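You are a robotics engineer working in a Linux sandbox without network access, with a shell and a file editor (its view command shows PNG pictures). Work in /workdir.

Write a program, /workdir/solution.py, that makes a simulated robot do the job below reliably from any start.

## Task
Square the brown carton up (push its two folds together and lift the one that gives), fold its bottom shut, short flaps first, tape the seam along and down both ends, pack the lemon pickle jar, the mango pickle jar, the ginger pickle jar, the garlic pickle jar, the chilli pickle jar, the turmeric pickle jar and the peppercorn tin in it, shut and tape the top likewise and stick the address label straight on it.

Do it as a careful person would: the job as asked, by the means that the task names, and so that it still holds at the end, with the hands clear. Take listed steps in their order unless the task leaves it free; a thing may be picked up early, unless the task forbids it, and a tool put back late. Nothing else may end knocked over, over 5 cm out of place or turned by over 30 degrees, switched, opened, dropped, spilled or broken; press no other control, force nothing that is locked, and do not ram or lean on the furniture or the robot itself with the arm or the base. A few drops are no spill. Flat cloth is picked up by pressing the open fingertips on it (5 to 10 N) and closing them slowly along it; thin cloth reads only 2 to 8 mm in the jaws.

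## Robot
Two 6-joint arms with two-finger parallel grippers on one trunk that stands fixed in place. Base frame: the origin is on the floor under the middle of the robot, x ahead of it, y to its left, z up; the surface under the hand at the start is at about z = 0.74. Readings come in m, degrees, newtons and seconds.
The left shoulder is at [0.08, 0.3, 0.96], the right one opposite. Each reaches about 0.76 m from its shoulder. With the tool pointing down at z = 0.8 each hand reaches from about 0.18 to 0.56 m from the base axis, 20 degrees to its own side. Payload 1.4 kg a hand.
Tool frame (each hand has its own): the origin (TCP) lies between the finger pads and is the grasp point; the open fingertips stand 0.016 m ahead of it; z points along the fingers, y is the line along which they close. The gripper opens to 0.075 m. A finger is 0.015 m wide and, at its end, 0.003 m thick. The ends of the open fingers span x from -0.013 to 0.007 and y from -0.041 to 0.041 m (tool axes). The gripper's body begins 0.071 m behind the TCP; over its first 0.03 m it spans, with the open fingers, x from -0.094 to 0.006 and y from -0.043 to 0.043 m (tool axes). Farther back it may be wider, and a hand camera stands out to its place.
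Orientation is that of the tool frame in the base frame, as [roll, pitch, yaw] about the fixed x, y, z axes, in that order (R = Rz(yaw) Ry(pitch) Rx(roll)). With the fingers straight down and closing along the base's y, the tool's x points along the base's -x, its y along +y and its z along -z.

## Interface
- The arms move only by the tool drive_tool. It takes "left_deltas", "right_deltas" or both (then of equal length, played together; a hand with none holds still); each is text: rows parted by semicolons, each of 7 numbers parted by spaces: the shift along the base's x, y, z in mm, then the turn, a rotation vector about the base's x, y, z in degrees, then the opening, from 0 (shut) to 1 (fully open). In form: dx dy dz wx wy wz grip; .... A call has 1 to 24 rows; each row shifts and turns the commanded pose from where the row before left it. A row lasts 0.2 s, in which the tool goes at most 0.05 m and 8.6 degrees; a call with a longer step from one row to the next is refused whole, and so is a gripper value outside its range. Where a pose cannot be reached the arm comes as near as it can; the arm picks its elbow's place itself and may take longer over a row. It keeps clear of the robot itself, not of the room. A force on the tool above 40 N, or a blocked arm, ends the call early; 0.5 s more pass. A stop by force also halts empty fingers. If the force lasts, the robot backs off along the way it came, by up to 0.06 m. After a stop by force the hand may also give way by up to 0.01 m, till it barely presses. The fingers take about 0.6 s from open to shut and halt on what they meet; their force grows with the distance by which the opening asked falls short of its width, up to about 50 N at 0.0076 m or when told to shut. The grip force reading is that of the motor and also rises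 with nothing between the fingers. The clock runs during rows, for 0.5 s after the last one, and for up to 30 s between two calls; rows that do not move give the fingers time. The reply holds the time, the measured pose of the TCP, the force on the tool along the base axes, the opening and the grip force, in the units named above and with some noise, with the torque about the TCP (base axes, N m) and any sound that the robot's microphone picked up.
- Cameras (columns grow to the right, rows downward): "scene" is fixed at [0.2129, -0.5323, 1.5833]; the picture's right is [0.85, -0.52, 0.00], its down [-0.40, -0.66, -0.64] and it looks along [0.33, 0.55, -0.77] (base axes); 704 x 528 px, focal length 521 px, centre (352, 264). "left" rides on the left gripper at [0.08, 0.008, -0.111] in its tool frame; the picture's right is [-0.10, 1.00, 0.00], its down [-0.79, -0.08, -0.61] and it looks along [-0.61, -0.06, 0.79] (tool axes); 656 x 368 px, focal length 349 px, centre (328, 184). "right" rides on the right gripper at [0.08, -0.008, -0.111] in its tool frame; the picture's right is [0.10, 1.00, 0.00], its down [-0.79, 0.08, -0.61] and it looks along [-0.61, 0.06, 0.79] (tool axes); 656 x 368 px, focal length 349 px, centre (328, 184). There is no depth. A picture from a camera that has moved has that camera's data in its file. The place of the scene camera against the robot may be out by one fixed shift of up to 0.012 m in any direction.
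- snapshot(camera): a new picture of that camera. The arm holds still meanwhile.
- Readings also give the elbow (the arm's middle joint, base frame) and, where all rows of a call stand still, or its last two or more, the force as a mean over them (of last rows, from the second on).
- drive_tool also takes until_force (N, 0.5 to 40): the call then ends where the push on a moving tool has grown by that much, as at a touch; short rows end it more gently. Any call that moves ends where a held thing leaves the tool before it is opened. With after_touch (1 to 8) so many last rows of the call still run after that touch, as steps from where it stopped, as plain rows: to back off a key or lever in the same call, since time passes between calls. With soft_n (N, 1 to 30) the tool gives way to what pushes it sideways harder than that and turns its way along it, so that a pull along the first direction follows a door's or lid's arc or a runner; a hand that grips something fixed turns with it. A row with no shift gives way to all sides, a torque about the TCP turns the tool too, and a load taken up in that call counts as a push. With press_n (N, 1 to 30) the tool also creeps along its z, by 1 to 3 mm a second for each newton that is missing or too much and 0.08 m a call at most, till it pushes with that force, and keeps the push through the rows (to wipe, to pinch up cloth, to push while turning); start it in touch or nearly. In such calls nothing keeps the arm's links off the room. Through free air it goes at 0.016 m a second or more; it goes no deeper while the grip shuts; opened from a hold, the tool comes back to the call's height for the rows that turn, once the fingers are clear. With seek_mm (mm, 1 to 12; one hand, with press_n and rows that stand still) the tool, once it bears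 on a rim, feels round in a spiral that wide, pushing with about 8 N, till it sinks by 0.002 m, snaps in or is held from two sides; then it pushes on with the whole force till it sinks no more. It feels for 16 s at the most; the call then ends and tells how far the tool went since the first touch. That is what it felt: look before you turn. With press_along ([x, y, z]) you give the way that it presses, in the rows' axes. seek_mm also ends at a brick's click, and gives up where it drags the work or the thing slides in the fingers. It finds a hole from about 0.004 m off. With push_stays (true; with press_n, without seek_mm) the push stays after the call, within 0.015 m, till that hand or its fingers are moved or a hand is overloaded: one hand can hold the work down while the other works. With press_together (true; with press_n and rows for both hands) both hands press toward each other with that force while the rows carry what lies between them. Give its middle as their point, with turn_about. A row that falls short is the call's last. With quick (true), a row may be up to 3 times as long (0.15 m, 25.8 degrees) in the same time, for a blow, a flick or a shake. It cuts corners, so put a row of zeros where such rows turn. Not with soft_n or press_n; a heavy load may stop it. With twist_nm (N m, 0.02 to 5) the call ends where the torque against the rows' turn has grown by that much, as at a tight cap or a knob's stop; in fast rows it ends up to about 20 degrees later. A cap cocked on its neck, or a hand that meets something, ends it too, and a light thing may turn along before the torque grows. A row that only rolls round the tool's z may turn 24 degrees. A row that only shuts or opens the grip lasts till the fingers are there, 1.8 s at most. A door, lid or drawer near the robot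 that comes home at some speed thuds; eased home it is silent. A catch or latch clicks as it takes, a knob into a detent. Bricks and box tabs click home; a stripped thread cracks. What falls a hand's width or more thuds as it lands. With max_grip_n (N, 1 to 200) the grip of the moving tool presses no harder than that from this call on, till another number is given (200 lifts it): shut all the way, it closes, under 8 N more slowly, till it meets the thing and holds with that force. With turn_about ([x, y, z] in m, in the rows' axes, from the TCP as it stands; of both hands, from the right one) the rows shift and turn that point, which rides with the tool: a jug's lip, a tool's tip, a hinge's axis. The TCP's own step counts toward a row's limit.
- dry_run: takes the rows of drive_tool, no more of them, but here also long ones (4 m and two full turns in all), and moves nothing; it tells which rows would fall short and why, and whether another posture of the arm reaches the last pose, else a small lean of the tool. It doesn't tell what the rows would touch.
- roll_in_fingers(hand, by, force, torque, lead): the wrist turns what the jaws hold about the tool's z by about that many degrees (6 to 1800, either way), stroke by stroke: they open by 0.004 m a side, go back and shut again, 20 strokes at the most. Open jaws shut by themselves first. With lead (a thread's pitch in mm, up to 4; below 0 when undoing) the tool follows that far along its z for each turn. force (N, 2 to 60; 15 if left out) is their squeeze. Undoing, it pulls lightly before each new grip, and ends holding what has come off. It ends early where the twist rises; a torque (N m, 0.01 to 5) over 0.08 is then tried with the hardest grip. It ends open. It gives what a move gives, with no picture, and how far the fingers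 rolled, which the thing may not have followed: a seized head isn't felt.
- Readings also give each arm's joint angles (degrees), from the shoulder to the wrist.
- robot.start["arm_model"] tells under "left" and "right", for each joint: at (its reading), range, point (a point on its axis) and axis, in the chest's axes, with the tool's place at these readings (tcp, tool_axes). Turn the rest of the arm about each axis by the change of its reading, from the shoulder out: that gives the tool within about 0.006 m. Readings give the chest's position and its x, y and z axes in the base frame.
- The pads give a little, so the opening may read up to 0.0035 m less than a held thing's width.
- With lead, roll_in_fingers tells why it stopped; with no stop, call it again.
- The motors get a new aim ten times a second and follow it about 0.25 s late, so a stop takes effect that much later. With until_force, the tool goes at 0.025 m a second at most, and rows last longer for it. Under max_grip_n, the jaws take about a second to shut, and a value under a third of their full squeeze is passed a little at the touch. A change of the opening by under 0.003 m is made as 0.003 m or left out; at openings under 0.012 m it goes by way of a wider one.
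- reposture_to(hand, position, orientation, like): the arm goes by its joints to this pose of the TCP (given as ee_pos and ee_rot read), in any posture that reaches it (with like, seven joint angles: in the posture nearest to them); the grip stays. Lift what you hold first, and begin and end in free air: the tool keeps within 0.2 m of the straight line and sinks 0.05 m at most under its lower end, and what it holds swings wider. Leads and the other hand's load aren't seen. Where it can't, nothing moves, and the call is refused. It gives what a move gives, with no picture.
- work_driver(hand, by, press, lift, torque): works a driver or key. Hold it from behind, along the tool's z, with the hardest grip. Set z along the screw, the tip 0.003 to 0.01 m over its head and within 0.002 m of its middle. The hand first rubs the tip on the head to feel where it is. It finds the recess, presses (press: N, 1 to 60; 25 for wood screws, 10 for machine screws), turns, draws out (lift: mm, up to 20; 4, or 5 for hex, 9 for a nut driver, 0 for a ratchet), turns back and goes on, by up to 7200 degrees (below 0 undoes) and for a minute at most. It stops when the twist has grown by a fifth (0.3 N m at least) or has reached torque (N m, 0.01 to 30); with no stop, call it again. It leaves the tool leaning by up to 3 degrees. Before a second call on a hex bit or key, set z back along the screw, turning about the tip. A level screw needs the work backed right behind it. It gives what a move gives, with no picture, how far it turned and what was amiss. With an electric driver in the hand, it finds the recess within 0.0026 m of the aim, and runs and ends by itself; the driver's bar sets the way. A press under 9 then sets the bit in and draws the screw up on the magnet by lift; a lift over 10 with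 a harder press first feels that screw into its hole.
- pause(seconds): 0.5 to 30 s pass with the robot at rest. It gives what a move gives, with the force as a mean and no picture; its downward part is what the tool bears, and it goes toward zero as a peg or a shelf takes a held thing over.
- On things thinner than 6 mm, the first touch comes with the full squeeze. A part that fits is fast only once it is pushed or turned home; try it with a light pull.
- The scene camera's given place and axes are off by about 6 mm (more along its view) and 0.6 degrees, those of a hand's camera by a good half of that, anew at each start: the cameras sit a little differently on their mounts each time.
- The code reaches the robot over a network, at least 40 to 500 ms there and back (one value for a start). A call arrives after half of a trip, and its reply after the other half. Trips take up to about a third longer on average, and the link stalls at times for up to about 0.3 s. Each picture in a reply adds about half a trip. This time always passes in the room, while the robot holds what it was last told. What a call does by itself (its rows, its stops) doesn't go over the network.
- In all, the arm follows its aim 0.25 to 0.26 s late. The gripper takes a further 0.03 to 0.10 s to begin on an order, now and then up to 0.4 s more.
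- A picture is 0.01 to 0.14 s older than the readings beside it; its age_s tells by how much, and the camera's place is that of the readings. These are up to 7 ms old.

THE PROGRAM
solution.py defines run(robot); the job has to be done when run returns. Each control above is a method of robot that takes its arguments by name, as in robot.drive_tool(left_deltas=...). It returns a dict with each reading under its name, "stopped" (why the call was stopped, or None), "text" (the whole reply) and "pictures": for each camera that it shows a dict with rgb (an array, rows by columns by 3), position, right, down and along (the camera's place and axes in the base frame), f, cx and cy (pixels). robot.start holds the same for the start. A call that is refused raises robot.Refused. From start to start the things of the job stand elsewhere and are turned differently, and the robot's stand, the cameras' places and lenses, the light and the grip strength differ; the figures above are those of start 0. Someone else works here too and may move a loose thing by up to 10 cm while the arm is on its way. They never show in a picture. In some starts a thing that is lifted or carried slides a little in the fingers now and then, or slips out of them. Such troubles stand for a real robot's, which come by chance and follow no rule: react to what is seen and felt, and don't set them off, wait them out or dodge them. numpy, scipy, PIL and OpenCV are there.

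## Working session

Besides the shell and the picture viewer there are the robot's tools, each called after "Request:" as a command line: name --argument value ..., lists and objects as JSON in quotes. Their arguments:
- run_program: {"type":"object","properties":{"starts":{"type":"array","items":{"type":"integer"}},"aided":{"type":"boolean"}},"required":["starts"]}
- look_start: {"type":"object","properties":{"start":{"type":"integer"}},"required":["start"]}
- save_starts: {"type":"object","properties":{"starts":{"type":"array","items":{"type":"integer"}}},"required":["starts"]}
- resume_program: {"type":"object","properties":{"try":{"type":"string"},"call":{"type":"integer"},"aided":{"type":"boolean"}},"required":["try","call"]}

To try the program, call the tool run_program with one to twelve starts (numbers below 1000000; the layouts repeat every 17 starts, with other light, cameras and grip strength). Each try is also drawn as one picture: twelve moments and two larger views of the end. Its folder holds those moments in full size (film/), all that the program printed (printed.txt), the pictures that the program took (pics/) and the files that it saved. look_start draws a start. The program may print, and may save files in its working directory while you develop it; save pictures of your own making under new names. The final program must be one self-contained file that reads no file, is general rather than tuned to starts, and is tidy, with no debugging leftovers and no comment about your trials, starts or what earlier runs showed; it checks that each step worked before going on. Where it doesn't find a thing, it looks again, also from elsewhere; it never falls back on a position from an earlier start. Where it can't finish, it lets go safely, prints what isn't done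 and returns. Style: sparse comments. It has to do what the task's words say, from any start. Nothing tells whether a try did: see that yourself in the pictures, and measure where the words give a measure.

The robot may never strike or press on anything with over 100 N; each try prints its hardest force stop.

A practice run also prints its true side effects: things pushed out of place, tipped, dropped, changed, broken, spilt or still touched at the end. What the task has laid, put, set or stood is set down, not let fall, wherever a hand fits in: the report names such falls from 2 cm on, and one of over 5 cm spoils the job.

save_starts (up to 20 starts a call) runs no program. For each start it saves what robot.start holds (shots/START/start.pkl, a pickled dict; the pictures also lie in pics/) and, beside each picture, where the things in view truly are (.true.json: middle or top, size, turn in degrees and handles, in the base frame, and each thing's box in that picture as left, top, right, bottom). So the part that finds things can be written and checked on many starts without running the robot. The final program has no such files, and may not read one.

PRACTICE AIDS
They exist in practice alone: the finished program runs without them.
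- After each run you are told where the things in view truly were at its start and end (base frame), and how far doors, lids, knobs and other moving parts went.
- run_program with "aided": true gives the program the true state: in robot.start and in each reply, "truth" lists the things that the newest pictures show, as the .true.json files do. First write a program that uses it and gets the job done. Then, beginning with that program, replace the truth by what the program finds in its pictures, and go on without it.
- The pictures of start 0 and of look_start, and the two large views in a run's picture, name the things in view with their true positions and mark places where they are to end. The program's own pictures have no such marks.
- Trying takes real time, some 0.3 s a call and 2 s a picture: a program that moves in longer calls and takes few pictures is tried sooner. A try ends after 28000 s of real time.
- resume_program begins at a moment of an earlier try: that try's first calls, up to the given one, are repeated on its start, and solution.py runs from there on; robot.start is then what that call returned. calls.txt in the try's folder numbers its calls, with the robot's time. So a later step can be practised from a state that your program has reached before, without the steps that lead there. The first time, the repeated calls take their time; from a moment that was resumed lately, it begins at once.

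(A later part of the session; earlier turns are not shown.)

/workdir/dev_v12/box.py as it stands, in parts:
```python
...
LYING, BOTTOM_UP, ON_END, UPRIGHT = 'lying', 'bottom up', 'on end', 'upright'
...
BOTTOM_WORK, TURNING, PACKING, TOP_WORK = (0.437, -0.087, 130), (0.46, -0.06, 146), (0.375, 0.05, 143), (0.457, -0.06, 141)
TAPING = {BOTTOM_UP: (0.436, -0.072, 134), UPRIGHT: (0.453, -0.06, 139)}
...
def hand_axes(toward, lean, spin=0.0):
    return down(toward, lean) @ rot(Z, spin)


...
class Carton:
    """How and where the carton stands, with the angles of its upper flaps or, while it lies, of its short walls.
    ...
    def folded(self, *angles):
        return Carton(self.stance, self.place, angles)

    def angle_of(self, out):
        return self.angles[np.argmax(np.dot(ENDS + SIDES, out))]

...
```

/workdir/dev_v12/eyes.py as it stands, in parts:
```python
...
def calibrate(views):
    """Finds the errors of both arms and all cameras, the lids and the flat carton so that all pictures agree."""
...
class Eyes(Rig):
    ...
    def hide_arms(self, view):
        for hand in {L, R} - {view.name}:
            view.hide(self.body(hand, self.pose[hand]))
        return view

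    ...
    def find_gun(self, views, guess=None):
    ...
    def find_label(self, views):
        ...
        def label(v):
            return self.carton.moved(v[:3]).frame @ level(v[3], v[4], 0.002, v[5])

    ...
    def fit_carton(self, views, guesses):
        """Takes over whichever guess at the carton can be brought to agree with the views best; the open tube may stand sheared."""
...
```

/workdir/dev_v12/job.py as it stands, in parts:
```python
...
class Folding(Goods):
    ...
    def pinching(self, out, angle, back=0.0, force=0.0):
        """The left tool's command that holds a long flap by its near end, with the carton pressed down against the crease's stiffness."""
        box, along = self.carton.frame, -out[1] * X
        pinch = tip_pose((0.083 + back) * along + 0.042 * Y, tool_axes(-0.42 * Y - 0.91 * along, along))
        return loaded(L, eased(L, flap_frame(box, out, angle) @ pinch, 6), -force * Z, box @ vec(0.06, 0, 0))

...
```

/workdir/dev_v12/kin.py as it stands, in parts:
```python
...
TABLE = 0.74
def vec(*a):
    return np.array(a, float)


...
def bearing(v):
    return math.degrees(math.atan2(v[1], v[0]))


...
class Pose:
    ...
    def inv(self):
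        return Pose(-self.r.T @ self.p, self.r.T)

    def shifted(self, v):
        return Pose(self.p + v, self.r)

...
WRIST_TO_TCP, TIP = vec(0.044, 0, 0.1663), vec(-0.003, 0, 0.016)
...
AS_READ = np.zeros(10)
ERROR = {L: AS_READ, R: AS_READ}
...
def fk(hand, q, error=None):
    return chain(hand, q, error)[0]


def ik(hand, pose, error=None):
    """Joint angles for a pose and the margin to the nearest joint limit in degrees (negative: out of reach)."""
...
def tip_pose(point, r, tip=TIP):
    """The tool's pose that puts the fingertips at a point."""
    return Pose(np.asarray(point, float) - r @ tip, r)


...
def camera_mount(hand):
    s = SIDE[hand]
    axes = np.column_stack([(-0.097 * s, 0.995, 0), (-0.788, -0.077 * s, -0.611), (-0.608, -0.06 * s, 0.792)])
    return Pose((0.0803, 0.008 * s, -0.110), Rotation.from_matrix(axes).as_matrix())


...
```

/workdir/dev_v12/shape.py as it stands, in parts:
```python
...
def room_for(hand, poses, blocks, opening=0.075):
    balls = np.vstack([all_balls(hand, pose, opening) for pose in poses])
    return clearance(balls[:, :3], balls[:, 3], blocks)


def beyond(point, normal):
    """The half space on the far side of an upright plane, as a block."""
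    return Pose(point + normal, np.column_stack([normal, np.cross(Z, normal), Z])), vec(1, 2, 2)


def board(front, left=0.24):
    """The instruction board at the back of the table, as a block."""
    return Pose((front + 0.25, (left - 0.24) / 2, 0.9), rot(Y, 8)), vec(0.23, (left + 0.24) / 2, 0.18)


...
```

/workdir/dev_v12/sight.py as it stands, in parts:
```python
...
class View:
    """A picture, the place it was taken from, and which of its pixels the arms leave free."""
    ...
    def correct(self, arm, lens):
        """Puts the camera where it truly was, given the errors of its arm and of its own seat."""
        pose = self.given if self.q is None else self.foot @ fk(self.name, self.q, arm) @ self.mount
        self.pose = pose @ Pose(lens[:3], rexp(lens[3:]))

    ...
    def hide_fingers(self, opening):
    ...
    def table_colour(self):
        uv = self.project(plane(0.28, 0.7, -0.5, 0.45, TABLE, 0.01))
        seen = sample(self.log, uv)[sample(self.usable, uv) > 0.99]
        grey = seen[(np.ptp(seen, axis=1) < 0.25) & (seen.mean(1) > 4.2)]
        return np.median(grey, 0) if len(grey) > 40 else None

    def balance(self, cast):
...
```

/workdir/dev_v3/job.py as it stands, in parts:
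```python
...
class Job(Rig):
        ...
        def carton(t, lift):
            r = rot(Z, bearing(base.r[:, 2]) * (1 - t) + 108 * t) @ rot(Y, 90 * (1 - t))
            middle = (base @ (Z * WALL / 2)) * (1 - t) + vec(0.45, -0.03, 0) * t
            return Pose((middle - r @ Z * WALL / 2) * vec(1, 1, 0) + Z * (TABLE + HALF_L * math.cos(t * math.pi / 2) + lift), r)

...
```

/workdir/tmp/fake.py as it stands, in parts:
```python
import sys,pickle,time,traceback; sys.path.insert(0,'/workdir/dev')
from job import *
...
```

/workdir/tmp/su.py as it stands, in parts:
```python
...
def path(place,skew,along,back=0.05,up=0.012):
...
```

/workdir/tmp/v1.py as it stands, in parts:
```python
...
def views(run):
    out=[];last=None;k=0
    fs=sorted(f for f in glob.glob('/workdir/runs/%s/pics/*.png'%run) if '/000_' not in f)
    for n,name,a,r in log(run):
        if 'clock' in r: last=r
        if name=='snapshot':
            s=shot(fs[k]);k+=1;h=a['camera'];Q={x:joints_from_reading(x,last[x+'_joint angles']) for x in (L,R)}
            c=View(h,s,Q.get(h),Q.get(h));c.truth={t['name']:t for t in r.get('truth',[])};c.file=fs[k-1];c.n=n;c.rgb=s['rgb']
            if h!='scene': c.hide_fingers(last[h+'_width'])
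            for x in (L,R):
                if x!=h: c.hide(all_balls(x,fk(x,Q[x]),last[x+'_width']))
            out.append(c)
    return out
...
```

View /workdir/tmp/m83.png

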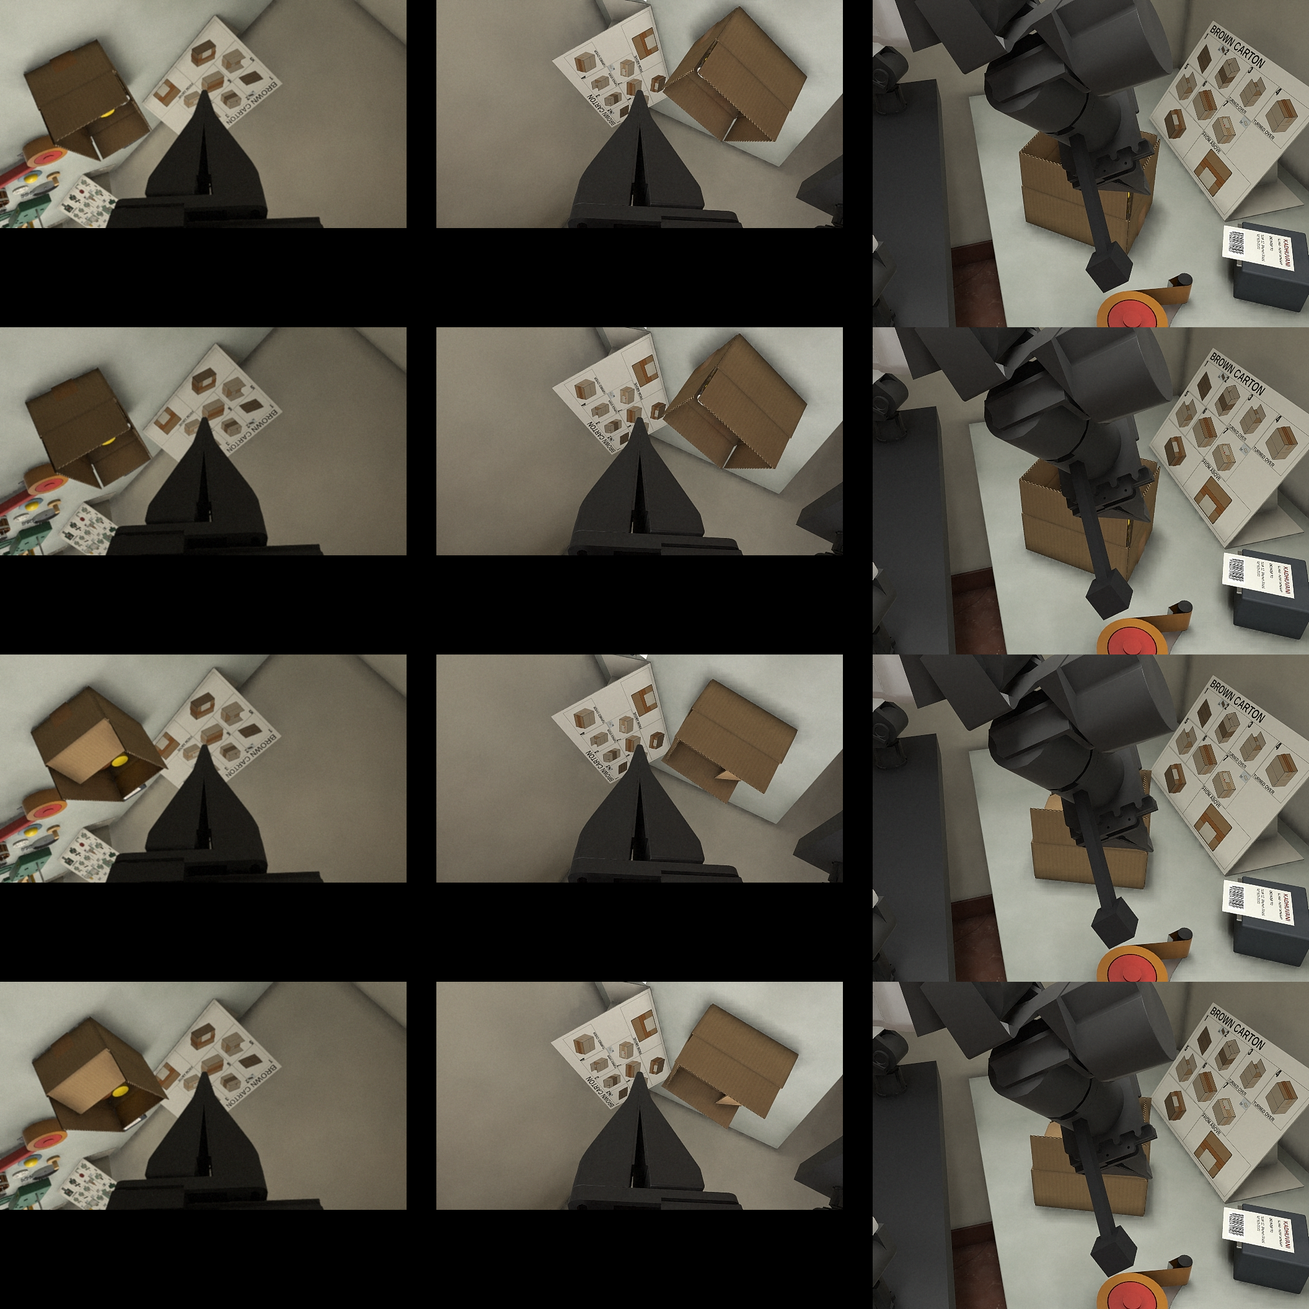

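View /workdir/tmp/m91.png

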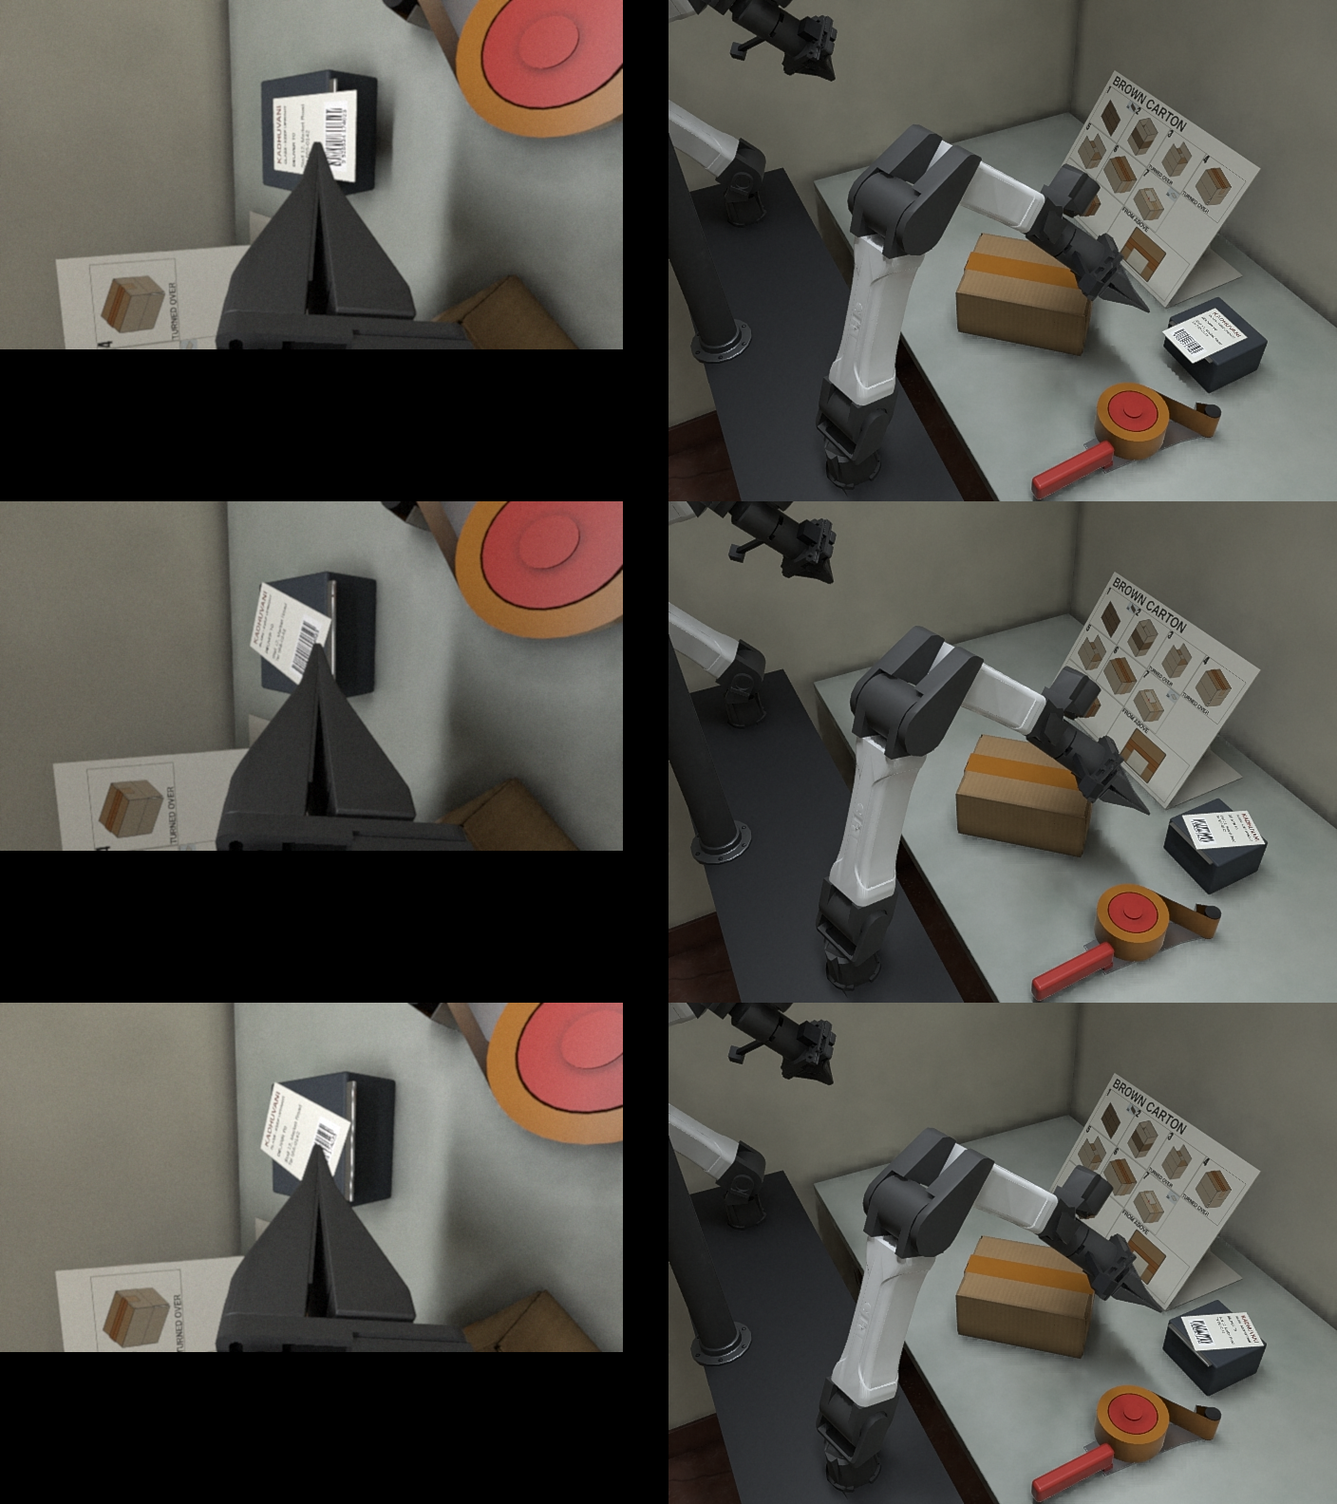

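```bash
cd /workdir; cat dev/box.py; grep -n "def " dev/eyes.py; sed -n '/def fit_carton/,/def find_gun/p' dev/eyes.py | head -120
```

```text
from kin import *
from kin import _turn
from shape import *
HALF_L, HALF_W, WALL, FLAP = 0.11, 0.08, 0.096, 0.08
ENDS, SIDES = (X, -X), (Y, -Y)
LYING, BOTTOM_UP, ON_END, UPRIGHT = 'lying', 'bottom up', 'on end', 'upright'
# Where the carton stands (x, y, heading of its seam) for both hands to reach its bottom, its inside and its top.
BOTTOM_WORK, TURNING, PACKING, TOP_WORK = (0.437, -0.087, 130), (0.46, -0.06, 146), (0.375, 0.05, 143), (0.457, -0.06, 141)
TAPING = {BOTTOM_UP: (0.436, -0.072, 134), UPRIGHT: (0.453, -0.06, 139)}
LABEL_Z = TABLE + 0.075


def hand_axes(toward, lean, spin=0.0):
    return down(toward, lean) @ rot(Z, spin)


def level(x, y, z, yaw):
    return Pose((x, y, z), _turn(2, yaw))


def flap_frame(box, out, angle):
    """A flap's frame: origin mid-hinge, x along the hinge, y toward its free edge, z out of its outer face."""
    a = math.radians(angle)
    hinge = out * (HALF_L - 0.002) - 0.004 * Z if out[0] else out * (HALF_W - 0.002)
    up, normal = Z * math.cos(a) - out * math.sin(a), out * math.cos(a) + Z * math.sin(a)
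    return box @ Pose(hinge, np.column_stack([(-out[1], out[0], 0), up, normal]))


def standing_quads(angles, depth, floor):
    quads = []
    for out, angle in zip(ENDS + SIDES, angles):
        a = math.radians(angle)
        hinge = out * HALF_L - 0.004 * Z if out[0] else out * HALF_W
        half = (HALF_W if out[0] else HALF_L) * vec(-out[1], out[0], 0)
        edge = hinge + (FLAP + 0.001) * (Z * math.cos(a) - out * math.sin(a))
        low = hinge * vec(1, 1, 0) - depth * Z
        quads += [(low - half, low + half, hinge + half, hinge - half), (hinge - 0.97 * half, hinge + 0.97 * half, edge + 0.97 * half, edge - 0.97 * half)]
    return np.array(quads + floor * [(*quads[0][:2], *quads[2][:2])])


def lying_quads(angle):
    a = math.radians(angle)
    rise = 2 * HALF_W * vec(-math.cos(a), 0, math.sin(a)) + 0.003 * Z
    ring = [vec(HALF_L, 0, 0.003), vec(-HALF_L, 0, 0.003), vec(-HALF_L, 0, 0.003) + rise, vec(HALF_L, 0, 0.003) + rise]
    wide = [(WALL / 2 + FLAP + extra) * Y for extra in (0.001, -0.003) * 2]
    return np.array([(p - w, p + w, q + w, q - w) for p, q, w in zip(ring, ring[1:] + ring[:1], wide)])


class Carton:
    """How and where the carton stands, with the angles of its upper flaps or, while it lies, of its short walls.

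    Its frame lies in the middle of the upper rim, or of the wall that it lies on, with x along the long walls."""

    def __init__(self, stance, place, angles=(0, 0, 0, 0)):
        self.stance, self.place, self.angles = stance, np.array(place, float), np.array(angles, float)
        depth = WALL + (FLAP + 0.001 if stance == BOTTOM_UP else 0.002)
        self.frame = level(place[0], place[1], TABLE + {LYING: 0, ON_END: HALF_L}.get(stance, depth), place[2])
        if stance == ON_END:
            self.frame = self.frame @ Pose(r=rot(Y, 90))
        self.quads = self.frame @ (lying_quads(*angles) if stance == LYING else standing_quads(angles, depth, stance != BOTTOM_UP))

    def moved(self, place):
        return Carton(self.stance, place, self.angles)

    def folded(self, *angles):
        return Carton(self.stance, self.place, angles)

    def angle_of(self, out):
        return self.angles[np.argmax(np.dot(ENDS + SIDES, out))]

    def with_flap(self, out, angle):
        return self.folded(*np.where(np.dot(ENDS + SIDES, out) > 0.5, angle, self.angles))

    def near(self, place, within, turned):
        return np.linalg.norm(self.place[:2] - place[:2]) < within and abs(self.place[2] - place[2]) < turned

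    @property
    def bounds(self):
        corners = (self.frame.inv() @ self.quads).reshape(-1, 3)
        return self.frame @ Pose((corners.min(0) + corners.max(0)) / 2), np.ptp(corners, axis=0) / 2

    def blocks(self):
        sides = [(q.mean(0), q[1] - q[0], q[3] - q[0]) for q in self.quads]
        return [(Pose(middle, tool_axes(np.cross(a, b), a)), vec(np.linalg.norm(a), np.linalg.norm(b), 0.005) / 2) for middle, a, b in sides]


def corners(xs, ys, zs):
    return np.array(list(itertools.product(xs, ys, zs)))


LABEL = corners((-0.057, 0.057), (-0.038, 0.038), [0])


def feeder_solids(v):
    """The dark feeder and the label on it, whose middle and heading are given."""
    label = level(v[0], v[1], LABEL_Z, v[2])
    return [label @ corners((-0.027, 0.082), (-0.058, 0.058), (TABLE - LABEL_Z, -0.001)), label @ LABEL]


def label_block(label):
    return label @ Pose((0.012, 0, -0.037)), vec(0.07, 0.058, 0.038)
24:def lid_name(radius, colour, grey):
37:def lids(view, area=(0.15, 0.8, -0.2, 0.58)):
45:def tins(view, area):
53:        def band(v):
64:def lid_near(view, name, top):
72:def reels(view, area=(0.3, 0.7, -0.62, -0.15)):
78:def left_edge(views):
89:def arm_error(hand, v):
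95:def calibrate(views):
107:    def apply(v):
114:    def flat(v):
117:    def misfit(scaled, matches, soft):
140:    def __init__(self, robot):
146:    def furniture(self):
150:    def obstacles(self):
153:    def shoot(self, name):
159:    def hide_arms(self, view):
164:    def look(self, name):
170:    def look_round(self, hand):
178:    def survey(self):
207:    def fence(self):
214:    def note_lids(self, view, lost=None):
228:    def check_lid(self, hand, name):
236:    def find_jar(self, name):
257:    def hide_goods(self, view, but=None):
260:    def find_gun(self, views, guess=None):
272:    def seat_of_gun(self):
274:        def solids(v):
282:    def find_label(self, views):
297:    def label_on_carton(self):
299:        def label(v):
302:        def solids(v):
314:    def fit_carton(self, views, guesses):
321:            def model(v):
336:    def watch(self, *guesses):
348:    def report(self, *what):
    def fit_carton(self, views, guesses):
        """Takes over whichever guess at the carton can be brought to agree with the views best; the open tube may stand sheared."""
        for view in views:
            self.hide_goods(view)
            view.hide(moved(self.gun, GUN_BALLS) if self.gun else [])
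        fits = []
        for guess in guesses:
            def model(v):
                carton = Carton(guess.stance, v[:3], v[4:])
                return carton.frame @ (carton.frame.inv() @ carton.quads @ np.array([[1, 0.2 * v[3], 0], [0.8 * v[3], 1, 0], Z]))

            v, flaps, shear = np.r_[guess.place, 0, guess.angles], len(guess.angles), 0.15 * (guess.stance == BOTTOM_UP and guess.angles[0] < 65)
            spread = [0.02, 0.02, 15] + [1] * (1 + flaps)
            v = cover(views, 'tan', model, [v], [0.02, 0.02, 10] + [0] * (1 + flaps), spread, 4)[1]
            fits.append((*cover(views, 'tan', model, [v], [0.006, 0.006, 3, shear] + [24] * flaps, spread), guess.stance))
        _, v, share, stance = max(fits, key=lambda fit: fit[0])
        self.report('carton', np.r_[v[:3], v[4:], 57 * v[3]], share, stance)
        if share > 0.85:
            self.carton = Carton(stance, v[:3], v[4:])
            self.guesses = [self.carton]
        return share > 0.85

    def watch(self, *guesses):
        """Steps back and sees how the carton stands now; the guesses say what the last move may have made of it."""
        self.guesses += guesses
        self.travel(WATCH, grip={L: 0, R: 0}, rest=1)
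        views = [self.look(name) for name in (L, R, 'scene')]
        if self.fit_carton(views, self.guesses):
            return views
        for more in self.look_round(R):
            if self.fit_carton(views + more, [guess.moved(guess.place + 0.06 * heading(a)) for guess in self.guesses for a in (0, 90, 180, 270)]):
                return views
        raise Trouble('the carton does not stand as it should')

    def report(self, *what):
        pass
```

```bash
cd /workdir; cat dev/motion.py; sed -n '/def find_label/,$p' dev/eyes.py; cat tmp/lb.py
```

```text
from kin import *
from shape import *
import collections
import contextlib
import re
import itertools


class Trouble(Exception):
    pass


Row = collections.namedtuple('Row', 'aim sent lead grip')


def deltas(rows):
    steps = [(*(b.sent.p - a.sent.p) * 1000, *np.degrees(rlog(b.sent.r @ a.sent.r.T)), b.grip) for a, b in zip(rows, rows[1:])]
    return ';'.join(' '.join('%.4f' % value for value in step) for step in steps)


class Rig:
    """Both arms: readings, the commanded poses and motion along paths."""

    def __init__(self, robot):
        self.robot = robot
        self.reading, self.q, self.joints, self.width = {}, {}, {}, {}
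        self.read(robot.start)
        self.aim, self.sent = dict(self.reading), dict(self.reading)
        self.grip = {h: min(1.0, self.width[h] / 0.0745) for h in (L, R)}
        self.lead = {h: np.zeros(6) for h in (L, R)}
        self.held, self.astray, self.heard = {}, set(), ''

    def read(self, reply):
        for h in (L, R) if 'clock' in reply else ():
            self.reading[h] = Pose(reply[h + '_ee_pos'], Rotation.from_euler('xyz', reply[h + '_ee_rot'], degrees=True).as_matrix())
            self.q[h] = joints_from_reading(h, reply[h + '_joint angles'])
            self.joints[h] = np.clip(self.joints.get(h, self.q[h]), self.q[h] - BACKLASH, self.q[h] + BACKLASH)
            self.width[h] = reply[h + '_width']
        self.pose = {h: self.reading[h] @ fk(h, self.q[h], AS_READ).inv() @ fk(h, self.joints[h]) for h in (L, R)}

    def call(self, name, **args):
        reply = getattr(self.robot, name)(**args)
        self.read(reply)
        self.heard += str(reply.get('heard', ''))
        return reply

    def recalibrate(self, errors):
        ERROR.update(errors)
        self.aim = {h: fk(h, ik(h, self.sent[h], AS_READ)[0] - self.lead[h]) for h in (L, R)}
        self.read({})

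    def tip(self, hand):
        return self.pose[hand] @ TIP

    def rows(self, hand, path):
        """For each (pose, grip) of a path the command, which leads each joint by its friction."""
        rows = [Row(self.aim[hand], self.sent[hand], self.lead[hand], self.grip[hand])]
        before = ik(hand, self.aim[hand])[0]
        for pose, grip in path:
            q, margin = ik(hand, pose)
            if margin < -5:
                raise Trouble('the %s hand cannot reach %s' % (hand, np.round(pose.p, 2)))
            q = np.clip(q, Q_LOW, Q_HIGH)
            lead = np.clip(rows[-1].lead + 1.5 * (q - before), -friction(q), friction(q))
            last, to, before = rows[-1].sent, fk(hand, q + lead, AS_READ), q
            rows.append(Row(pose, last.toward(to, 1 / max(1, np.linalg.norm(to.p - last.p) / 0.0495, angle_between(to.r, last.r) / 8.5)), lead, grip))
        return rows

    def play(self, paths, rest=0, **options):
        """Plays lists of (pose, grip), one entry a row."""
        n, done = max(len(path) for path in paths.values()) + rest, 0
        while done < n:
            rows = {h: self.rows(h, [path[min(i, len(path) - 1)] for i in range(done, min(done + 24, n))]) for h, path in paths.items()}
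            try:
                reply = self.call('drive_tool', **options, **{h + '_deltas': deltas(rows[h]) for h in rows})
            except self.robot.Refused as refusal:
                reply = dict(self.call('pause', seconds=0.5), stopped=str(refusal))
            short = re.findall(r'(left|right) hand out of reach.*?row (\d+):.*?short by ([\d.]+) m and ([\d.]+) deg', reply['text'])
            count = int(short[0][1]) if short else min(24, n - done)
            far = [h for h, _, metres, degrees in short if float(metres) > 0.02 or float(degrees) > 12]
            for h in rows:
                end = Row(self.pose[h], self.reading[h], np.zeros(6), rows[h][1].grip) if reply['stopped'] or h in far else rows[h][count]
                self.aim[h], self.sent[h], self.lead[h], self.grip[h] = end
            self.astray |= {h for h, *_ in short}
            if reply['stopped'] or far:
                raise Trouble(reply['stopped'] or 'a hand falls short of its aim')
            done += count

    def place(self, hand, pose):
        """Goes to a pose given outright, which also brings the commanded pose back in step."""
        q = ik(hand, pose)[0]
        to = fk(hand, q, AS_READ)
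        self.call('reposture_to', hand=hand, position=to.p.tolist(), like=[float(v) for v in reading_from_joints(hand, q)],
                  orientation=Rotation.from_matrix(to.r).as_euler('xyz', degrees=True).tolist())
        self.aim[hand], self.sent[hand], self.lead[hand] = pose, to, np.zeros(6)
        self.astray.discard(hand)

    def go(self, targets, speed=0.2, turn=38.0, grip=None, rest=0):
        """Straight moves through each hand's list of poses, in step with one another."""
        targets = {h: [eased(h, p, 4) for p in ([t] if isinstance(t, Pose) else t)] for h, t in targets.items()}
        paths, at = {h: [] for h in targets}, self.aim
        for k in range(max(len(t) for t in targets.values())):
            to = {h: t[min(k, len(t) - 1)] for h, t in targets.items()}
            seconds = max(max(np.linalg.norm(to[h].p - at[h].p) / speed, angle_between(to[h].r, at[h].r) / turn) for h in to)
            n = max(1, math.ceil(seconds / 0.2 - 1e-6))
            for h in to:
                paths[h] += [(at[h].toward(to[h], (i + 1) / n), (grip or {}).get(h, self.grip[h])) for i in range(n)]
            at = to
        self.play(paths, rest)

    def swing(self, targets, grip=None, rest=0, speed=0.22):
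        """Moves through each hand's list of poses with the joints turning evenly."""
        paths = {}
        for h, poses in targets.items():
            q, paths[h] = ik(h, self.aim[h])[0], []
            for pose in [poses] if isinstance(poses, Pose) else poses:
                to = ik(h, eased(h, pose, 4))[0]
                fine = [fk(h, q + (to - q) * t) for t in np.linspace(0, 1, 13)]
                seconds = 12 * max(max(np.linalg.norm(a.p - b.p) / speed, angle_between(a.r, b.r) / 40.0) for a, b in zip(fine, fine[1:]))
                n = max(1, math.ceil(seconds / 0.2), math.ceil(np.abs(to - q).max() / 12))
                paths[h] += [(fk(h, q + (to - q) * (i + 1) / n), (grip or {}).get(h, self.grip[h])) for i in range(n)]
                q = to
        self.play(paths, rest)

    def body(self, hand, pose=None):
        pose = pose or self.aim[hand]
        return np.vstack([moved(pose, self.held.get(hand, NO_BALLS)), all_balls(hand, pose, 0.075 * self.grip[hand])])

    def travel(self, targets, grip=None, rest=0):
        """Takes the hands to these poses by clear ways, together where they cannot meet."""
        targets = {h: eased(h, goal, 4) for h, goal in targets.items()}
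        for h in self.astray & set(targets):
            with contextlib.suppress(self.robot.Refused):
                self.place(h, eased(h, self.aim[h], 4))
        while targets:
            paths, swept = {}, {h: self.body(h) for h in (L, R)}
            for h, goal in targets.items():
                opening = 0.075 * max(self.grip[h], (grip or {}).get(h, 0))
                path = route(h, self.aim[h], goal, self.obstacles(), swept[OTHER[h]], opening, self.held.get(h, NO_BALLS))
                if path:
                    paths[h], qs = path, [ik(h, pose)[0] for pose in [self.aim[h]] + path]
                    swept[h] = np.vstack([self.body(h, fk(h, a + (b - a) * t))[-26:] for a, b in zip(qs, qs[1:]) for t in np.linspace(0, 1, 4)])
            if not paths:
                raise Trouble('there is no clear way for the %s hand' % ' or the '.join(targets))
            self.swing(paths, grip, rest)
            targets = {h: goal for h, goal in targets.items() if h not in paths}

    def jaws(self, hand, grip, force=200):
        self.play({hand: [(self.aim[hand], grip)]}, max_grip_n=force)

    def settle(self, hand, pose, tries=2, speed=0.1):
        """Goes to the pose and makes up for what the soft joints leave; returns the offset that this took."""
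        bias = np.zeros(3)
        for k in range(tries + 1):
            self.go({hand: pose.shifted(bias)}, speed=speed)
            miss = pose.p - self.pose[hand].p
            if k == tries or np.linalg.norm(miss) < 0.002:
                return bias
            bias = bias + 0.85 * miss
    def find_label(self, views):
        known = [(*self.label.p[:2], bearing(self.label.r[:, 0]))] if self.label else []
        grid = list(itertools.product(np.arange(0.58, 0.88, 0.025), np.arange(-0.52, -0.16, 0.025), (-25, 0, 25)))
        for views in itertools.chain([views], self.look_round(R)):
            views = [view for view in views if view.name != L]
            for view in views:
                view.hide(moved(self.gun, GUN_BALLS))
            v = known.pop() if known else cover(views, 'dark', feeder_solids, grid, (0.02, 0.02, 15), (1, 1, 300), 6, holes=1)[1]
            _, v, share = cover(views, 'dark', feeder_solids, [v], (0.005, 0.005, 4), (1, 1, 300), holes=1)
            self.report('label', v, share)
            if share > 0.67 and v[0] > 0.57 and abs(v[2]) < 45:
                self.label = level(v[0], v[1], LABEL_Z, v[2])
                return
        raise Trouble('the address label is not to be seen')

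    def label_on_carton(self):
        """The label's frame on the shut carton, or None if the top is bare."""
        def label(v):
            return self.carton.moved(v[:3]).frame @ level(v[3], v[4], 0.002, v[5])

        def solids(v):
            return [*self.carton.moved(v[:3]).quads, label(v) @ LABEL]

        self.travel(WATCH, grip={L: 0, R: 0}, rest=1)
        views = [self.look(name) for name in (L, R, 'scene')]
        _, place, bare = cover(views, 'tan', lambda v: self.carton.moved(v).quads, [self.carton.place], (0.01, 0.01, 5), (0.02, 0.02, 15))
        starts = [(*place, x, y, 0) for x in (-0.03, 0, 0.03) for y in (0, 0.034)]
        _, v, share = cover(views, 'tan', solids, starts, [0.006, 0.006, 3] * 2, [0.02, 0.02, 15] * 2, holes=1)
        self.report('stuck', v, bare, share)
        if share > bare + 0.04:
            return label(v)

    def fit_carton(self, views, guesses):
        """Takes over whichever guess at the carton can be brought to agree with the views best; the open tube may stand sheared."""
        for view in views:
            self.hide_goods(view)
            view.hide(moved(self.gun, GUN_BALLS) if self.gun else [])
        fits = []
        for guess in guesses:
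            def model(v):
                carton = Carton(guess.stance, v[:3], v[4:])
                return carton.frame @ (carton.frame.inv() @ carton.quads @ np.array([[1, 0.2 * v[3], 0], [0.8 * v[3], 1, 0], Z]))

            v, flaps, shear = np.r_[guess.place, 0, guess.angles], len(guess.angles), 0.15 * (guess.stance == BOTTOM_UP and guess.angles[0] < 65)
            spread = [0.02, 0.02, 15] + [1] * (1 + flaps)
            v = cover(views, 'tan', model, [v], [0.02, 0.02, 10] + [0] * (1 + flaps), spread, 4)[1]
            fits.append((*cover(views, 'tan', model, [v], [0.006, 0.006, 3, shear] + [24] * flaps, spread), guess.stance))
        _, v, share, stance = max(fits, key=lambda fit: fit[0])
        self.report('carton', np.r_[v[:3], v[4:], 57 * v[3]], share, stance)
        if share > 0.85:
            self.carton = Carton(stance, v[:3], v[4:])
            self.guesses = [self.carton]
        return share > 0.85

    def watch(self, *guesses):
        """Steps back and sees how the carton stands now; the guesses say what the last move may have made of it."""
        self.guesses += guesses
        self.travel(WATCH, grip={L: 0, R: 0}, rest=1)
        views = [self.look(name) for name in (L, R, 'scene')]
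        if self.fit_carton(views, self.guesses):
            return views
        for more in self.look_round(R):
            if self.fit_carton(views + more, [guess.moved(guess.place + 0.06 * heading(a)) for guess in self.guesses for a in (0, 90, 180, 270)]):
                return views
        raise Trouble('the carton does not stand as it should')

    def report(self, *what):
        pass
import sys,glob; from w import *
for d in sys.argv[1:]:
    run=os.path.basename(d); lg=log(run); lab=None
    for i,(n,name,a,r) in enumerate(lg):
        for t in r.get('truth',[]):
            if t['name']=='address label' and lab is None: lab=t
    notes=open(d+'/notes.txt').read()
    if '== 12' not in notes: continue
    k=int(re.search(r'== 12.*call (\d+)',notes).group(1)); mv={int(l.split()[0][1:]):l for l in open(d+'/moves.txt')}
    fr=level(*lab['centre'],lab['yaw']+90)
    for n,name,a,r in lg:
        if n>k and 'max_grip_n' in a and 'right_deltas' in a:
            tp=lambda n: vec(*map(float,re.search(r'r tip\[(.*?)\]',mv[n]).group(1).split(',')))/1000
            print(run,n,'before',mm(fr.inv()@tp(n-1)),'after',mm(fr.inv()@tp(n)),r['right_ee_rot'],r['stopped'] and 'STOP', re.findall(r'#%d label .*'%max(int(x) for x in re.findall(r'#(\d+) label \[',notes) if int(x)<n),notes)[0][-22:])
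```

```bash
cd /workdir; sed -n 89,206p dev/eyes.py; cat runs/113_start83/pics/529_left.json; echo; ls runs/113_start83/pics/*.png | head -24 | xargs -n1 basename | tr '\n' ' '; sed -n 1,20p runs/113_start83/calls.txt | tr '\n' ';'; sed -n '/^class View/,/def hide/p' dev/sight.py
```

```text
def arm_error(hand, v):
    """An arm's error from that of its joints and of its tool's place in the middle of its reach."""
    q = ik(hand, Pose((0.35, 0.2 * SIDE[hand], 0.9), down()), AS_READ)[0]
    return np.r_[v[:6], v[6:9] + fk(hand, q, AS_READ).p - fk(hand, q, np.r_[v[:6], 0, 0, 0, 0]).p, 1]


def calibrate(views):
    """Finds the errors of both arms and all cameras, the lids and the flat carton so that all pictures agree."""
    sightings = [(view, name, uv) for view in views for name, uv in lids(view) + reels(view)]
    names = sorted({name for _, name, _ in sightings})
    places = []
    for name in names:
        points = np.array([view.on_plane(uv, TOPS[name]) for view, other, uv in sightings if other == name])
        places += list(points[np.minimum(np.linalg.norm(points[:, None] - points, axis=2), 0.06).sum(1).argmin(), :2])
    arm = np.r_[0.45, 0.5, 0.7, 2, 1.5, 2.7, [0.003] * 3, [0.0015] * 3, [0.005] * 3]
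    spread = np.r_[arm, arm, [0.012] * 3, [0.008] * 3, 0.3, 0.3, 100, [0.3] * len(places)]
    start = np.r_[np.zeros(36), 0.42, 0.02, 95, places]

    def apply(v):
        errors = {L: arm_error(L, v), R: arm_error(R, v[15:])}
        lenses = {L: v[9:15], R: v[24:30], 'scene': v[30:36]}
        for view in views:
            view.correct(errors.get(view.name), lenses[view.name])
        return errors, lenses, {name: vec(*v[39 + 2 * k:41 + 2 * k], TOPS[name]) for k, name in enumerate(names)}

    def flat(v):
        return Carton(LYING, v, [2]).quads

    def misfit(scaled, matches, soft):
        v = start + scaled * spread
        spots = apply(v)[2]
        quads = flat(v[36:39])
        misses = np.concatenate([view.project(spots[name]) - uv for view, name, uv in sightings] + [0.45 * match(quads) for match in matches])
        return np.r_[misses / (1 + (misses / soft) ** 2) ** 0.4, scaled]

    scaled = np.zeros(len(start))
    for reach, soft in ((0, 30), (0, 5), (12, 3), (5, 2)):
        v = start + scaled * spread
        apply(v)
        if reach == 12:
            v[36:39] = cover(views, 'tan', flat, [v[36:39]], (0.03, 0.03, 10), (1, 1, 300), 4)[1]
        matches = [outline_match(view, flat(v[36:39]), reach) for view in views] if reach else []
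        scaled = least_squares(misfit, (v - start) / spread, args=(matches, soft), method='lm', ftol=1e-3, max_nfev=600).x
    errors, lenses, spots = apply(start + scaled * spread)
    misses = [(name, np.linalg.norm(view.project(spots[name]) - uv)) for view, name, uv in sightings]
    return errors, lenses, {name: spots[name] for name, miss in misses if miss < 4}, (start + scaled * spread)[36:39]


class Eyes(Rig):
    """What stands where on the table, as the three cameras show it."""

    def __init__(self, robot):
        super().__init__(robot)
        self.jars, self.stood, self.packed, self.guesses, self.given_way = {}, [], [], [], collections.Counter()
        self.carton = self.gun = self.label = None
        self.fixtures = [(Pose((0.5, 0, TABLE)), vec(0.4, 1, 0.1)), board(0.6), beyond(0.45 * Y, Y)]

    def furniture(self):
        blocks = self.fixtures + (self.carton.blocks if self.carton else [])
        return blocks + ([gun_block(self.gun)] if self.gun else []) + ([label_block(self.label)] if self.label else [])

    def obstacles(self):
        return self.furniture() + [jar_block(top) for top in self.jars.values()]

    def shoot(self, name):
        view = View(name, self.call('snapshot', camera=name)['pictures'][name], self.q.get(name), self.joints.get(name))
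        if name in self.q:
            view.hide_fingers(self.width[name])
        return view

    def hide_arms(self, view):
        for hand in {L, R} - {view.name}:
            view.hide(self.body(hand, self.pose[hand]))
        return view

    def look(self, name):
        view = self.shoot(name)
        view.correct(ERROR.get(name), self.lenses[name])
        view.balance(self.casts[name])
        return self.hide_arms(view)

    def look_round(self, hand):
        """Views of a hand's half of the table from one place after another."""
        for point, axes in ROUND[hand]:
            pose = Pose(vec(*point) + 0.03 * Z, hand_axes(*axes))
            if not self.carton or room_for(hand, [pose], [self.carton.bounds]) > 0.02:
                self.travel({OTHER[hand]: WATCH[OTHER[hand]], hand: pose})
                yield [self.look(hand), self.look('scene')]

    def survey(self):
        views = []
        for hand in (L, R):
            self.place(hand, self.pose[hand])
        for pair in zip(SURVEY[L][::-1], SURVEY[R]):
            self.travel({h: Pose(point, hand_axes(*axes)) for h, (point, axes) in zip((L, R), pair)}, grip={L: 0, R: 0}, rest=1)
            views += [self.hide_arms(self.shoot(h)) for h in (L, R)]
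        views.append(self.hide_arms(self.shoot('scene')))
        self.casts = {}
        for name in (L, R, 'scene'):
            colours = [view.table_colour() for view in views if view.name == name]
            self.casts[name] = np.median([c for c in colours if c is not None] or [np.full(3, 5.0)], 0)
        for view in views:
            view.balance(self.casts[view.name])
        errors, self.lenses, spots, place = calibrate(views)
        self.recalibrate(errors)
        self.jars = {name: spots[name] for name in GOODS if name in spots}
        self.carton = Carton(LYING, place, [2])
        if not self.fit_carton(views, [self.carton]):
            raise Trouble('the flat carton is not to be seen')
        self.edge = left_edge(views)
        self.find_gun(views)
        self.find_label(views)
        for name in GOODS:
            if name not in self.jars:
                self.find_jar(name)
        self.fixtures[0] = Pose((0.5, self.gun.p[1] - 0.45, TABLE)), vec(0.4, 0.3, 0.16)
        self.fence()

{"position": [0.1382, 0.3611, 1.1406], "right": [0.5598, 0.6199, 0.5499], "down": [-0.0672, -0.6275, 0.7757], "along": [0.8259, -0.4712, -0.3096], "f": 348.7, "cx": 328.0, "cy": 184.0, "age_s": 0.034}
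000_left.png 000_right.png 000_scene.png 004_left.png 005_right.png 008_left.png 009_right.png 013_left.png 014_right.png 017_left.png 018_right.png 020_left.png 021_right.png 022_scene.png 026_left.png 044_left.png 061_left.png 076_left.png 077_right.png 078_scene.png 111_left.png 112_right.png 113_scene.png 126_left.png 1 0.8 s reposture_to;2 1.7 s reposture_to;3 4.0 s drive_tool;4 4.2 s snapshot;5 4.5 s snapshot;6 8.8 s drive_tool;7 9.0 s snapshot;8 9.2 s snapshot;9 14.9 s drive_tool;10 16.0 s drive_tool;11 16.2 s snapshot;12 16.5 s snapshot;13 21.5 s drive_tool;14 21.7 s snapshot;15 22.0 s snapshot;16 25.2 s drive_tool;17 25.4 s snapshot;18 25.7 s snapshot;19 25.9 s snapshot;20 35.9 s drive_tool;class View:
    """A picture, the place it was taken from, and which of its pixels the arms leave free."""

    def __init__(self, name, shot, read=None, joints=None):
        self.name, self.q, self.f, self.centre = name, joints, shot['f'], vec(shot['cx'], shot['cy']) - 0.5
        axes = Rotation.from_matrix(np.column_stack([shot['right'], shot['down'], shot['along']])).as_matrix()
        self.pose = self.given = Pose(shot['position'], axes)
        self.log = np.log(cv2.GaussianBlur(shot['rgb'].astype(np.float32), (0, 0), 0.8) + 12)
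        self.usable = np.ones(self.log.shape[:2], np.float32)
        if joints is not None:
            self.mount = camera_mount(name)
            self.foot = self.given @ (fk(name, read, AS_READ) @ self.mount).inv()

    def correct(self, arm, lens):
        """Puts the camera where it truly was, given the errors of its arm and of its own seat."""
        pose = self.given if self.q is None else self.foot @ fk(self.name, self.q, arm) @ self.mount
        self.pose = pose @ Pose(lens[:3], rexp(lens[3:]))

    def project(self, points, pose=None):
        pose = pose or self.pose
        c = (np.asarray(points, float) - pose.p) @ pose.r
        return self.centre + self.f * c[..., :2] / np.maximum(c[..., 2:], 1e-3)

    def on_plane(self, uv, z):
        ray = self.pose.r @ np.r_[(uv - self.centre) / self.f, 1]
        return self.pose.p + ray * (z - self.pose.p[2]) / ray[2]

    def miss(self, uv, point):
        """How far a pixel's ray passes by a point."""
        return np.linalg.norm(np.cross(unit(self.on_plane(uv, TABLE) - self.pose.p), point - self.pose.p))

    def hide_fingers(self, opening):
```

```bash
cd /workdir/tmp; cat > rp.py <<'E'
import sys, json, glob, os, pickle
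sys.path.insert(0,'/workdir/dev')
from job import *
import eyes
from PIL import Image
class Replay(Job):
    def __init__(self, run):
        self.dir='/workdir/runs/%s/pics/'%run
        self.q,self.joints,self.width,self.pose,self.aim,self.grip={}, {}, {L:0,R:0},{}, {}, {L:0,R:0}
        self.jars, self.stood, self.packed, self.guesses = {}, [], [], []
        self.carton=self.gun=self.label=None; self.held={}
        self.fixtures = [(Pose((0.5, 0, TABLE)), vec(0.4, 1, 0.1)), board(0.6), beyond(0.45 * Y, Y)]
    def load(self,n):
        f=glob.glob(self.dir+'%03d_*.png'%n)[0]; name=f.split('_')[-1][:-4]
        shot=json.load(open(f[:-3]+'json')); shot['rgb']=np.array(Image.open(f).convert('RGB'))
        if name!='scene':
            axes=Rotation.from_matrix(np.column_stack([shot['right'], shot['down'], shot['along']])).as_matrix()
            tool=Pose(shot['position'],axes)@camera_mount(name).inv()
            self.q[name]=self.joints[name]=ik(name,tool,AS_READ)[0]
            self.aim[name]=self.pose[name]=fk(name,self.q[name])
        return name,shot
    def views(self,ns,raw=False):
        shots=[self.load(n) for n in ns]; out=[]
        for name,shot in shots:
            v=View(name,shot,self.q.get(name),self.joints.get(name))
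            if name in self.q: v.hide_fingers(0)
            if not raw:
                v.correct(ERROR.get(name), self.lenses[name]); v.balance(self.casts[name])
            out.append(self.hide_arms(v))
        return out
    def calib(self):
        ns=sorted(int(os.path.basename(f)[:3]) for f in glob.glob(self.dir+'*.png'))
        ns=[n for n in ns if n>0][:11]
        views=[]
        for k in range(5): views+=self.views(ns[2*k:2*k+2],True)
        views+=self.views(ns[10:],True)
        self.casts={}
        for name in (L,R,'scene'):
            colours=[v.table_colour() for v in views if v.name==name]
            self.casts[name]=np.median([c for c in colours if c is not None] or [np.full(3,5.0)],0)
        for v in views: v.balance(self.casts[v.name])
        errors,self.lenses,spots,place=calibrate(views); ERROR.update(errors)
        print('errors',{h:np.round(e,3) for h,e in errors.items()},place)
        self.find_gun(views); self.find_label(views)
    def look_round(self,h): return []
    def report(self,*w): print(*[np.round(x,3) if isinstance(x,(np.ndarray,float)) else x for x in w])
E
cat > r83.py <<'E'
from rp import *
j=Replay('113_start83'); j.calib()
j.carton=Carton(UPRIGHT,TOP_WORK)
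for ns in ((494,495,496),(506,507,508)):
    j.fit_carton(j.views(ns),[j.carton])
j.guesses.append(j.carton.folded(90,90,*j.carton.angles[2:]))
for ns in ((529,530,531),(541,542,543),(553,554,555),(577,578,579)):
    j.fit_carton(j.views(ns),j.guesses)
    c=j.carton
    for back in (0.06,0):
        p=j.pinching(-Y,c.angle_of(-Y),back); print('  pinch margin',ik(L,p)[1], np.round(c.frame.inv()@(p@TIP),3))
E
cat > r91.py <<'E'
from rp import *
j=Replay('113_start91'); j.calib()
j.carton=Carton(UPRIGHT,TAPING[UPRIGHT],(90,90,90,90))
j.fit_carton(j.views((643,644,645)),[j.carton])
j.find_label(j.views((647,648)))
print(j.label.p)
way=j.label.r[:,0]
grips = [tip_pose(j.label @ (-0.039 * X), hand_axes(bearing(way), 90-dip,-90)) for dip in (20,28, 36, 44)]
peel = [-0.035 * way, 0 * way, -0.065 * way + 0.0225 * Z, -0.13 * way + 0.045 * Z]
for g in grips: print([round(room_for(R,[g.shifted(s)],j.carton.blocks,0.0375),3) for s in peel],[round(ik(R,g.shifted(s))[1],1) for s in peel])
j.find_label(j.views((677,678)))
E
export OMP_NUM_THREADS=1; (timeout 200 python r83.py > r83.txt 2>&1 &  timeout 200 python r91.py > r91.txt 2>&1; wait); cat r83.txt r91.txt
```

```text
errors {'left': array([-0.062, -0.555,  0.908, -1.687, -0.387, -0.807, -0.003,  0.002,
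        0.004,  1.   ]), 'right': array([ 0.515,  0.109,  0.368, -1.872,  0.434,  0.519, -0.003, -0.005,
        0.002,  1.   ])} [4.37574389e-01 5.52213273e-02 1.07872185e+02]
gun [ 0.47  -0.363  1.   ] 0.816
label [  0.672  -0.298 -33.3  ] 0.797
carton [ 4.430e-01 -5.900e-02  1.361e+02  1.440e+00  0.000e+00  0.000e+00
  9.600e-01  0.000e+00] 0.951 upright
carton [ 4.4300e-01 -5.7000e-02  1.3735e+02  2.8800e+00  0.0000e+00  9.6000e-01
  3.3600e+00  0.0000e+00] 0.958 upright
carton [ 4.6100e-01 -3.0000e-02  1.5445e+02  4.3200e+00  2.4000e+00  9.6000e-01
  4.3200e+00  0.0000e+00] 0.949 upright
  pinch margin 15.955774131740156 [ 0.143 -0.075  0.042]
  pinch margin 28.819466672077226 [ 0.083 -0.075  0.042]
carton [ 4.6000e-01 -2.9000e-02  1.5445e+02  5.2800e+00  3.3600e+00  9.6000e-01
  4.3200e+00  0.0000e+00] 0.949 upright
  pinch margin 15.652641998626422 [ 0.143 -0.075  0.042]
  pinch margin 28.491088163190256 [ 0.083 -0.075  0.042]
carton [ 4.6000e-01 -2.9000e-02  1.5502e+02  6.7200e+00  5.7600e+00  1.9200e+00
  5.2800e+00  0.0000e+00] 0.952 upright
  pinch margin 15.851389055069632 [ 0.143 -0.074  0.042]
  pinch margin 28.58273338627484 [ 0.083 -0.074  0.042]
carton [ 4.6000e-01 -2.8000e-02  1.5541e+02  7.2000e+00  6.7200e+00  1.9200e+00
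  6.2400e+00  0.0000e+00] 0.952 upright
  pinch margin 15.921338450649557 [ 0.143 -0.073  0.042]
  pinch margin 28.555342140242857 [ 0.083 -0.073  0.042]
errors {'left': array([-4.460e-01, -2.880e-01,  2.090e-01, -8.360e-01,  1.985e+00,
        3.504e+00, -4.000e-03, -4.000e-03,  1.000e-03,  1.000e+00]), 'right': array([ 3.530e-01, -7.100e-02, -3.600e-02,  2.589e+00,  5.890e-01,
        4.715e+00,  1.100e-02, -6.000e-03, -2.000e-03,  1.000e+00])} [4.32374018e-01 3.00414679e-02 8.98590934e+01]
gun [ 0.469 -0.362  0.84 ] 0.821
label [ 0.649 -0.311 -0.84 ] 0.782
carton [ 4.570e-01 -6.300e-02  1.371e+02  9.000e+01  9.000e+01  9.000e+01
  9.000e+01  0.000e+00] 0.966 upright
label [ 0.649 -0.309 -0.84 ] 0.81
[ 0.64875 -0.30875  0.815  ]
[np.float64(0.018), np.float64(0.022), np.float64(0.035), np.float64(0.078)] [np.float64(15.4), np.float64(21.7), np.float64(14.9), np.float64(10.5)]
[np.float64(0.017), np.float64(0.023), np.float64(0.036), np.float64(0.081)] [np.float64(26.9), np.float64(26.6), np.float64(27.3), np.float64(19.3)]
[np.float64(0.019), np.float64(0.029), np.float64(0.039), np.float64(0.085)] [np.float64(27.7), np.float64(27.3), np.float64(28.1), np.float64(25.1)]
[np.float64(0.025), np.float64(0.039), np.float64(0.044), np.float64(0.088)] [np.float64(28.2), np.float64(27.8), np.float64(28.6), np.float64(29.9)]
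label [ 0.672 -0.311 -1.32 ] 0.728
```

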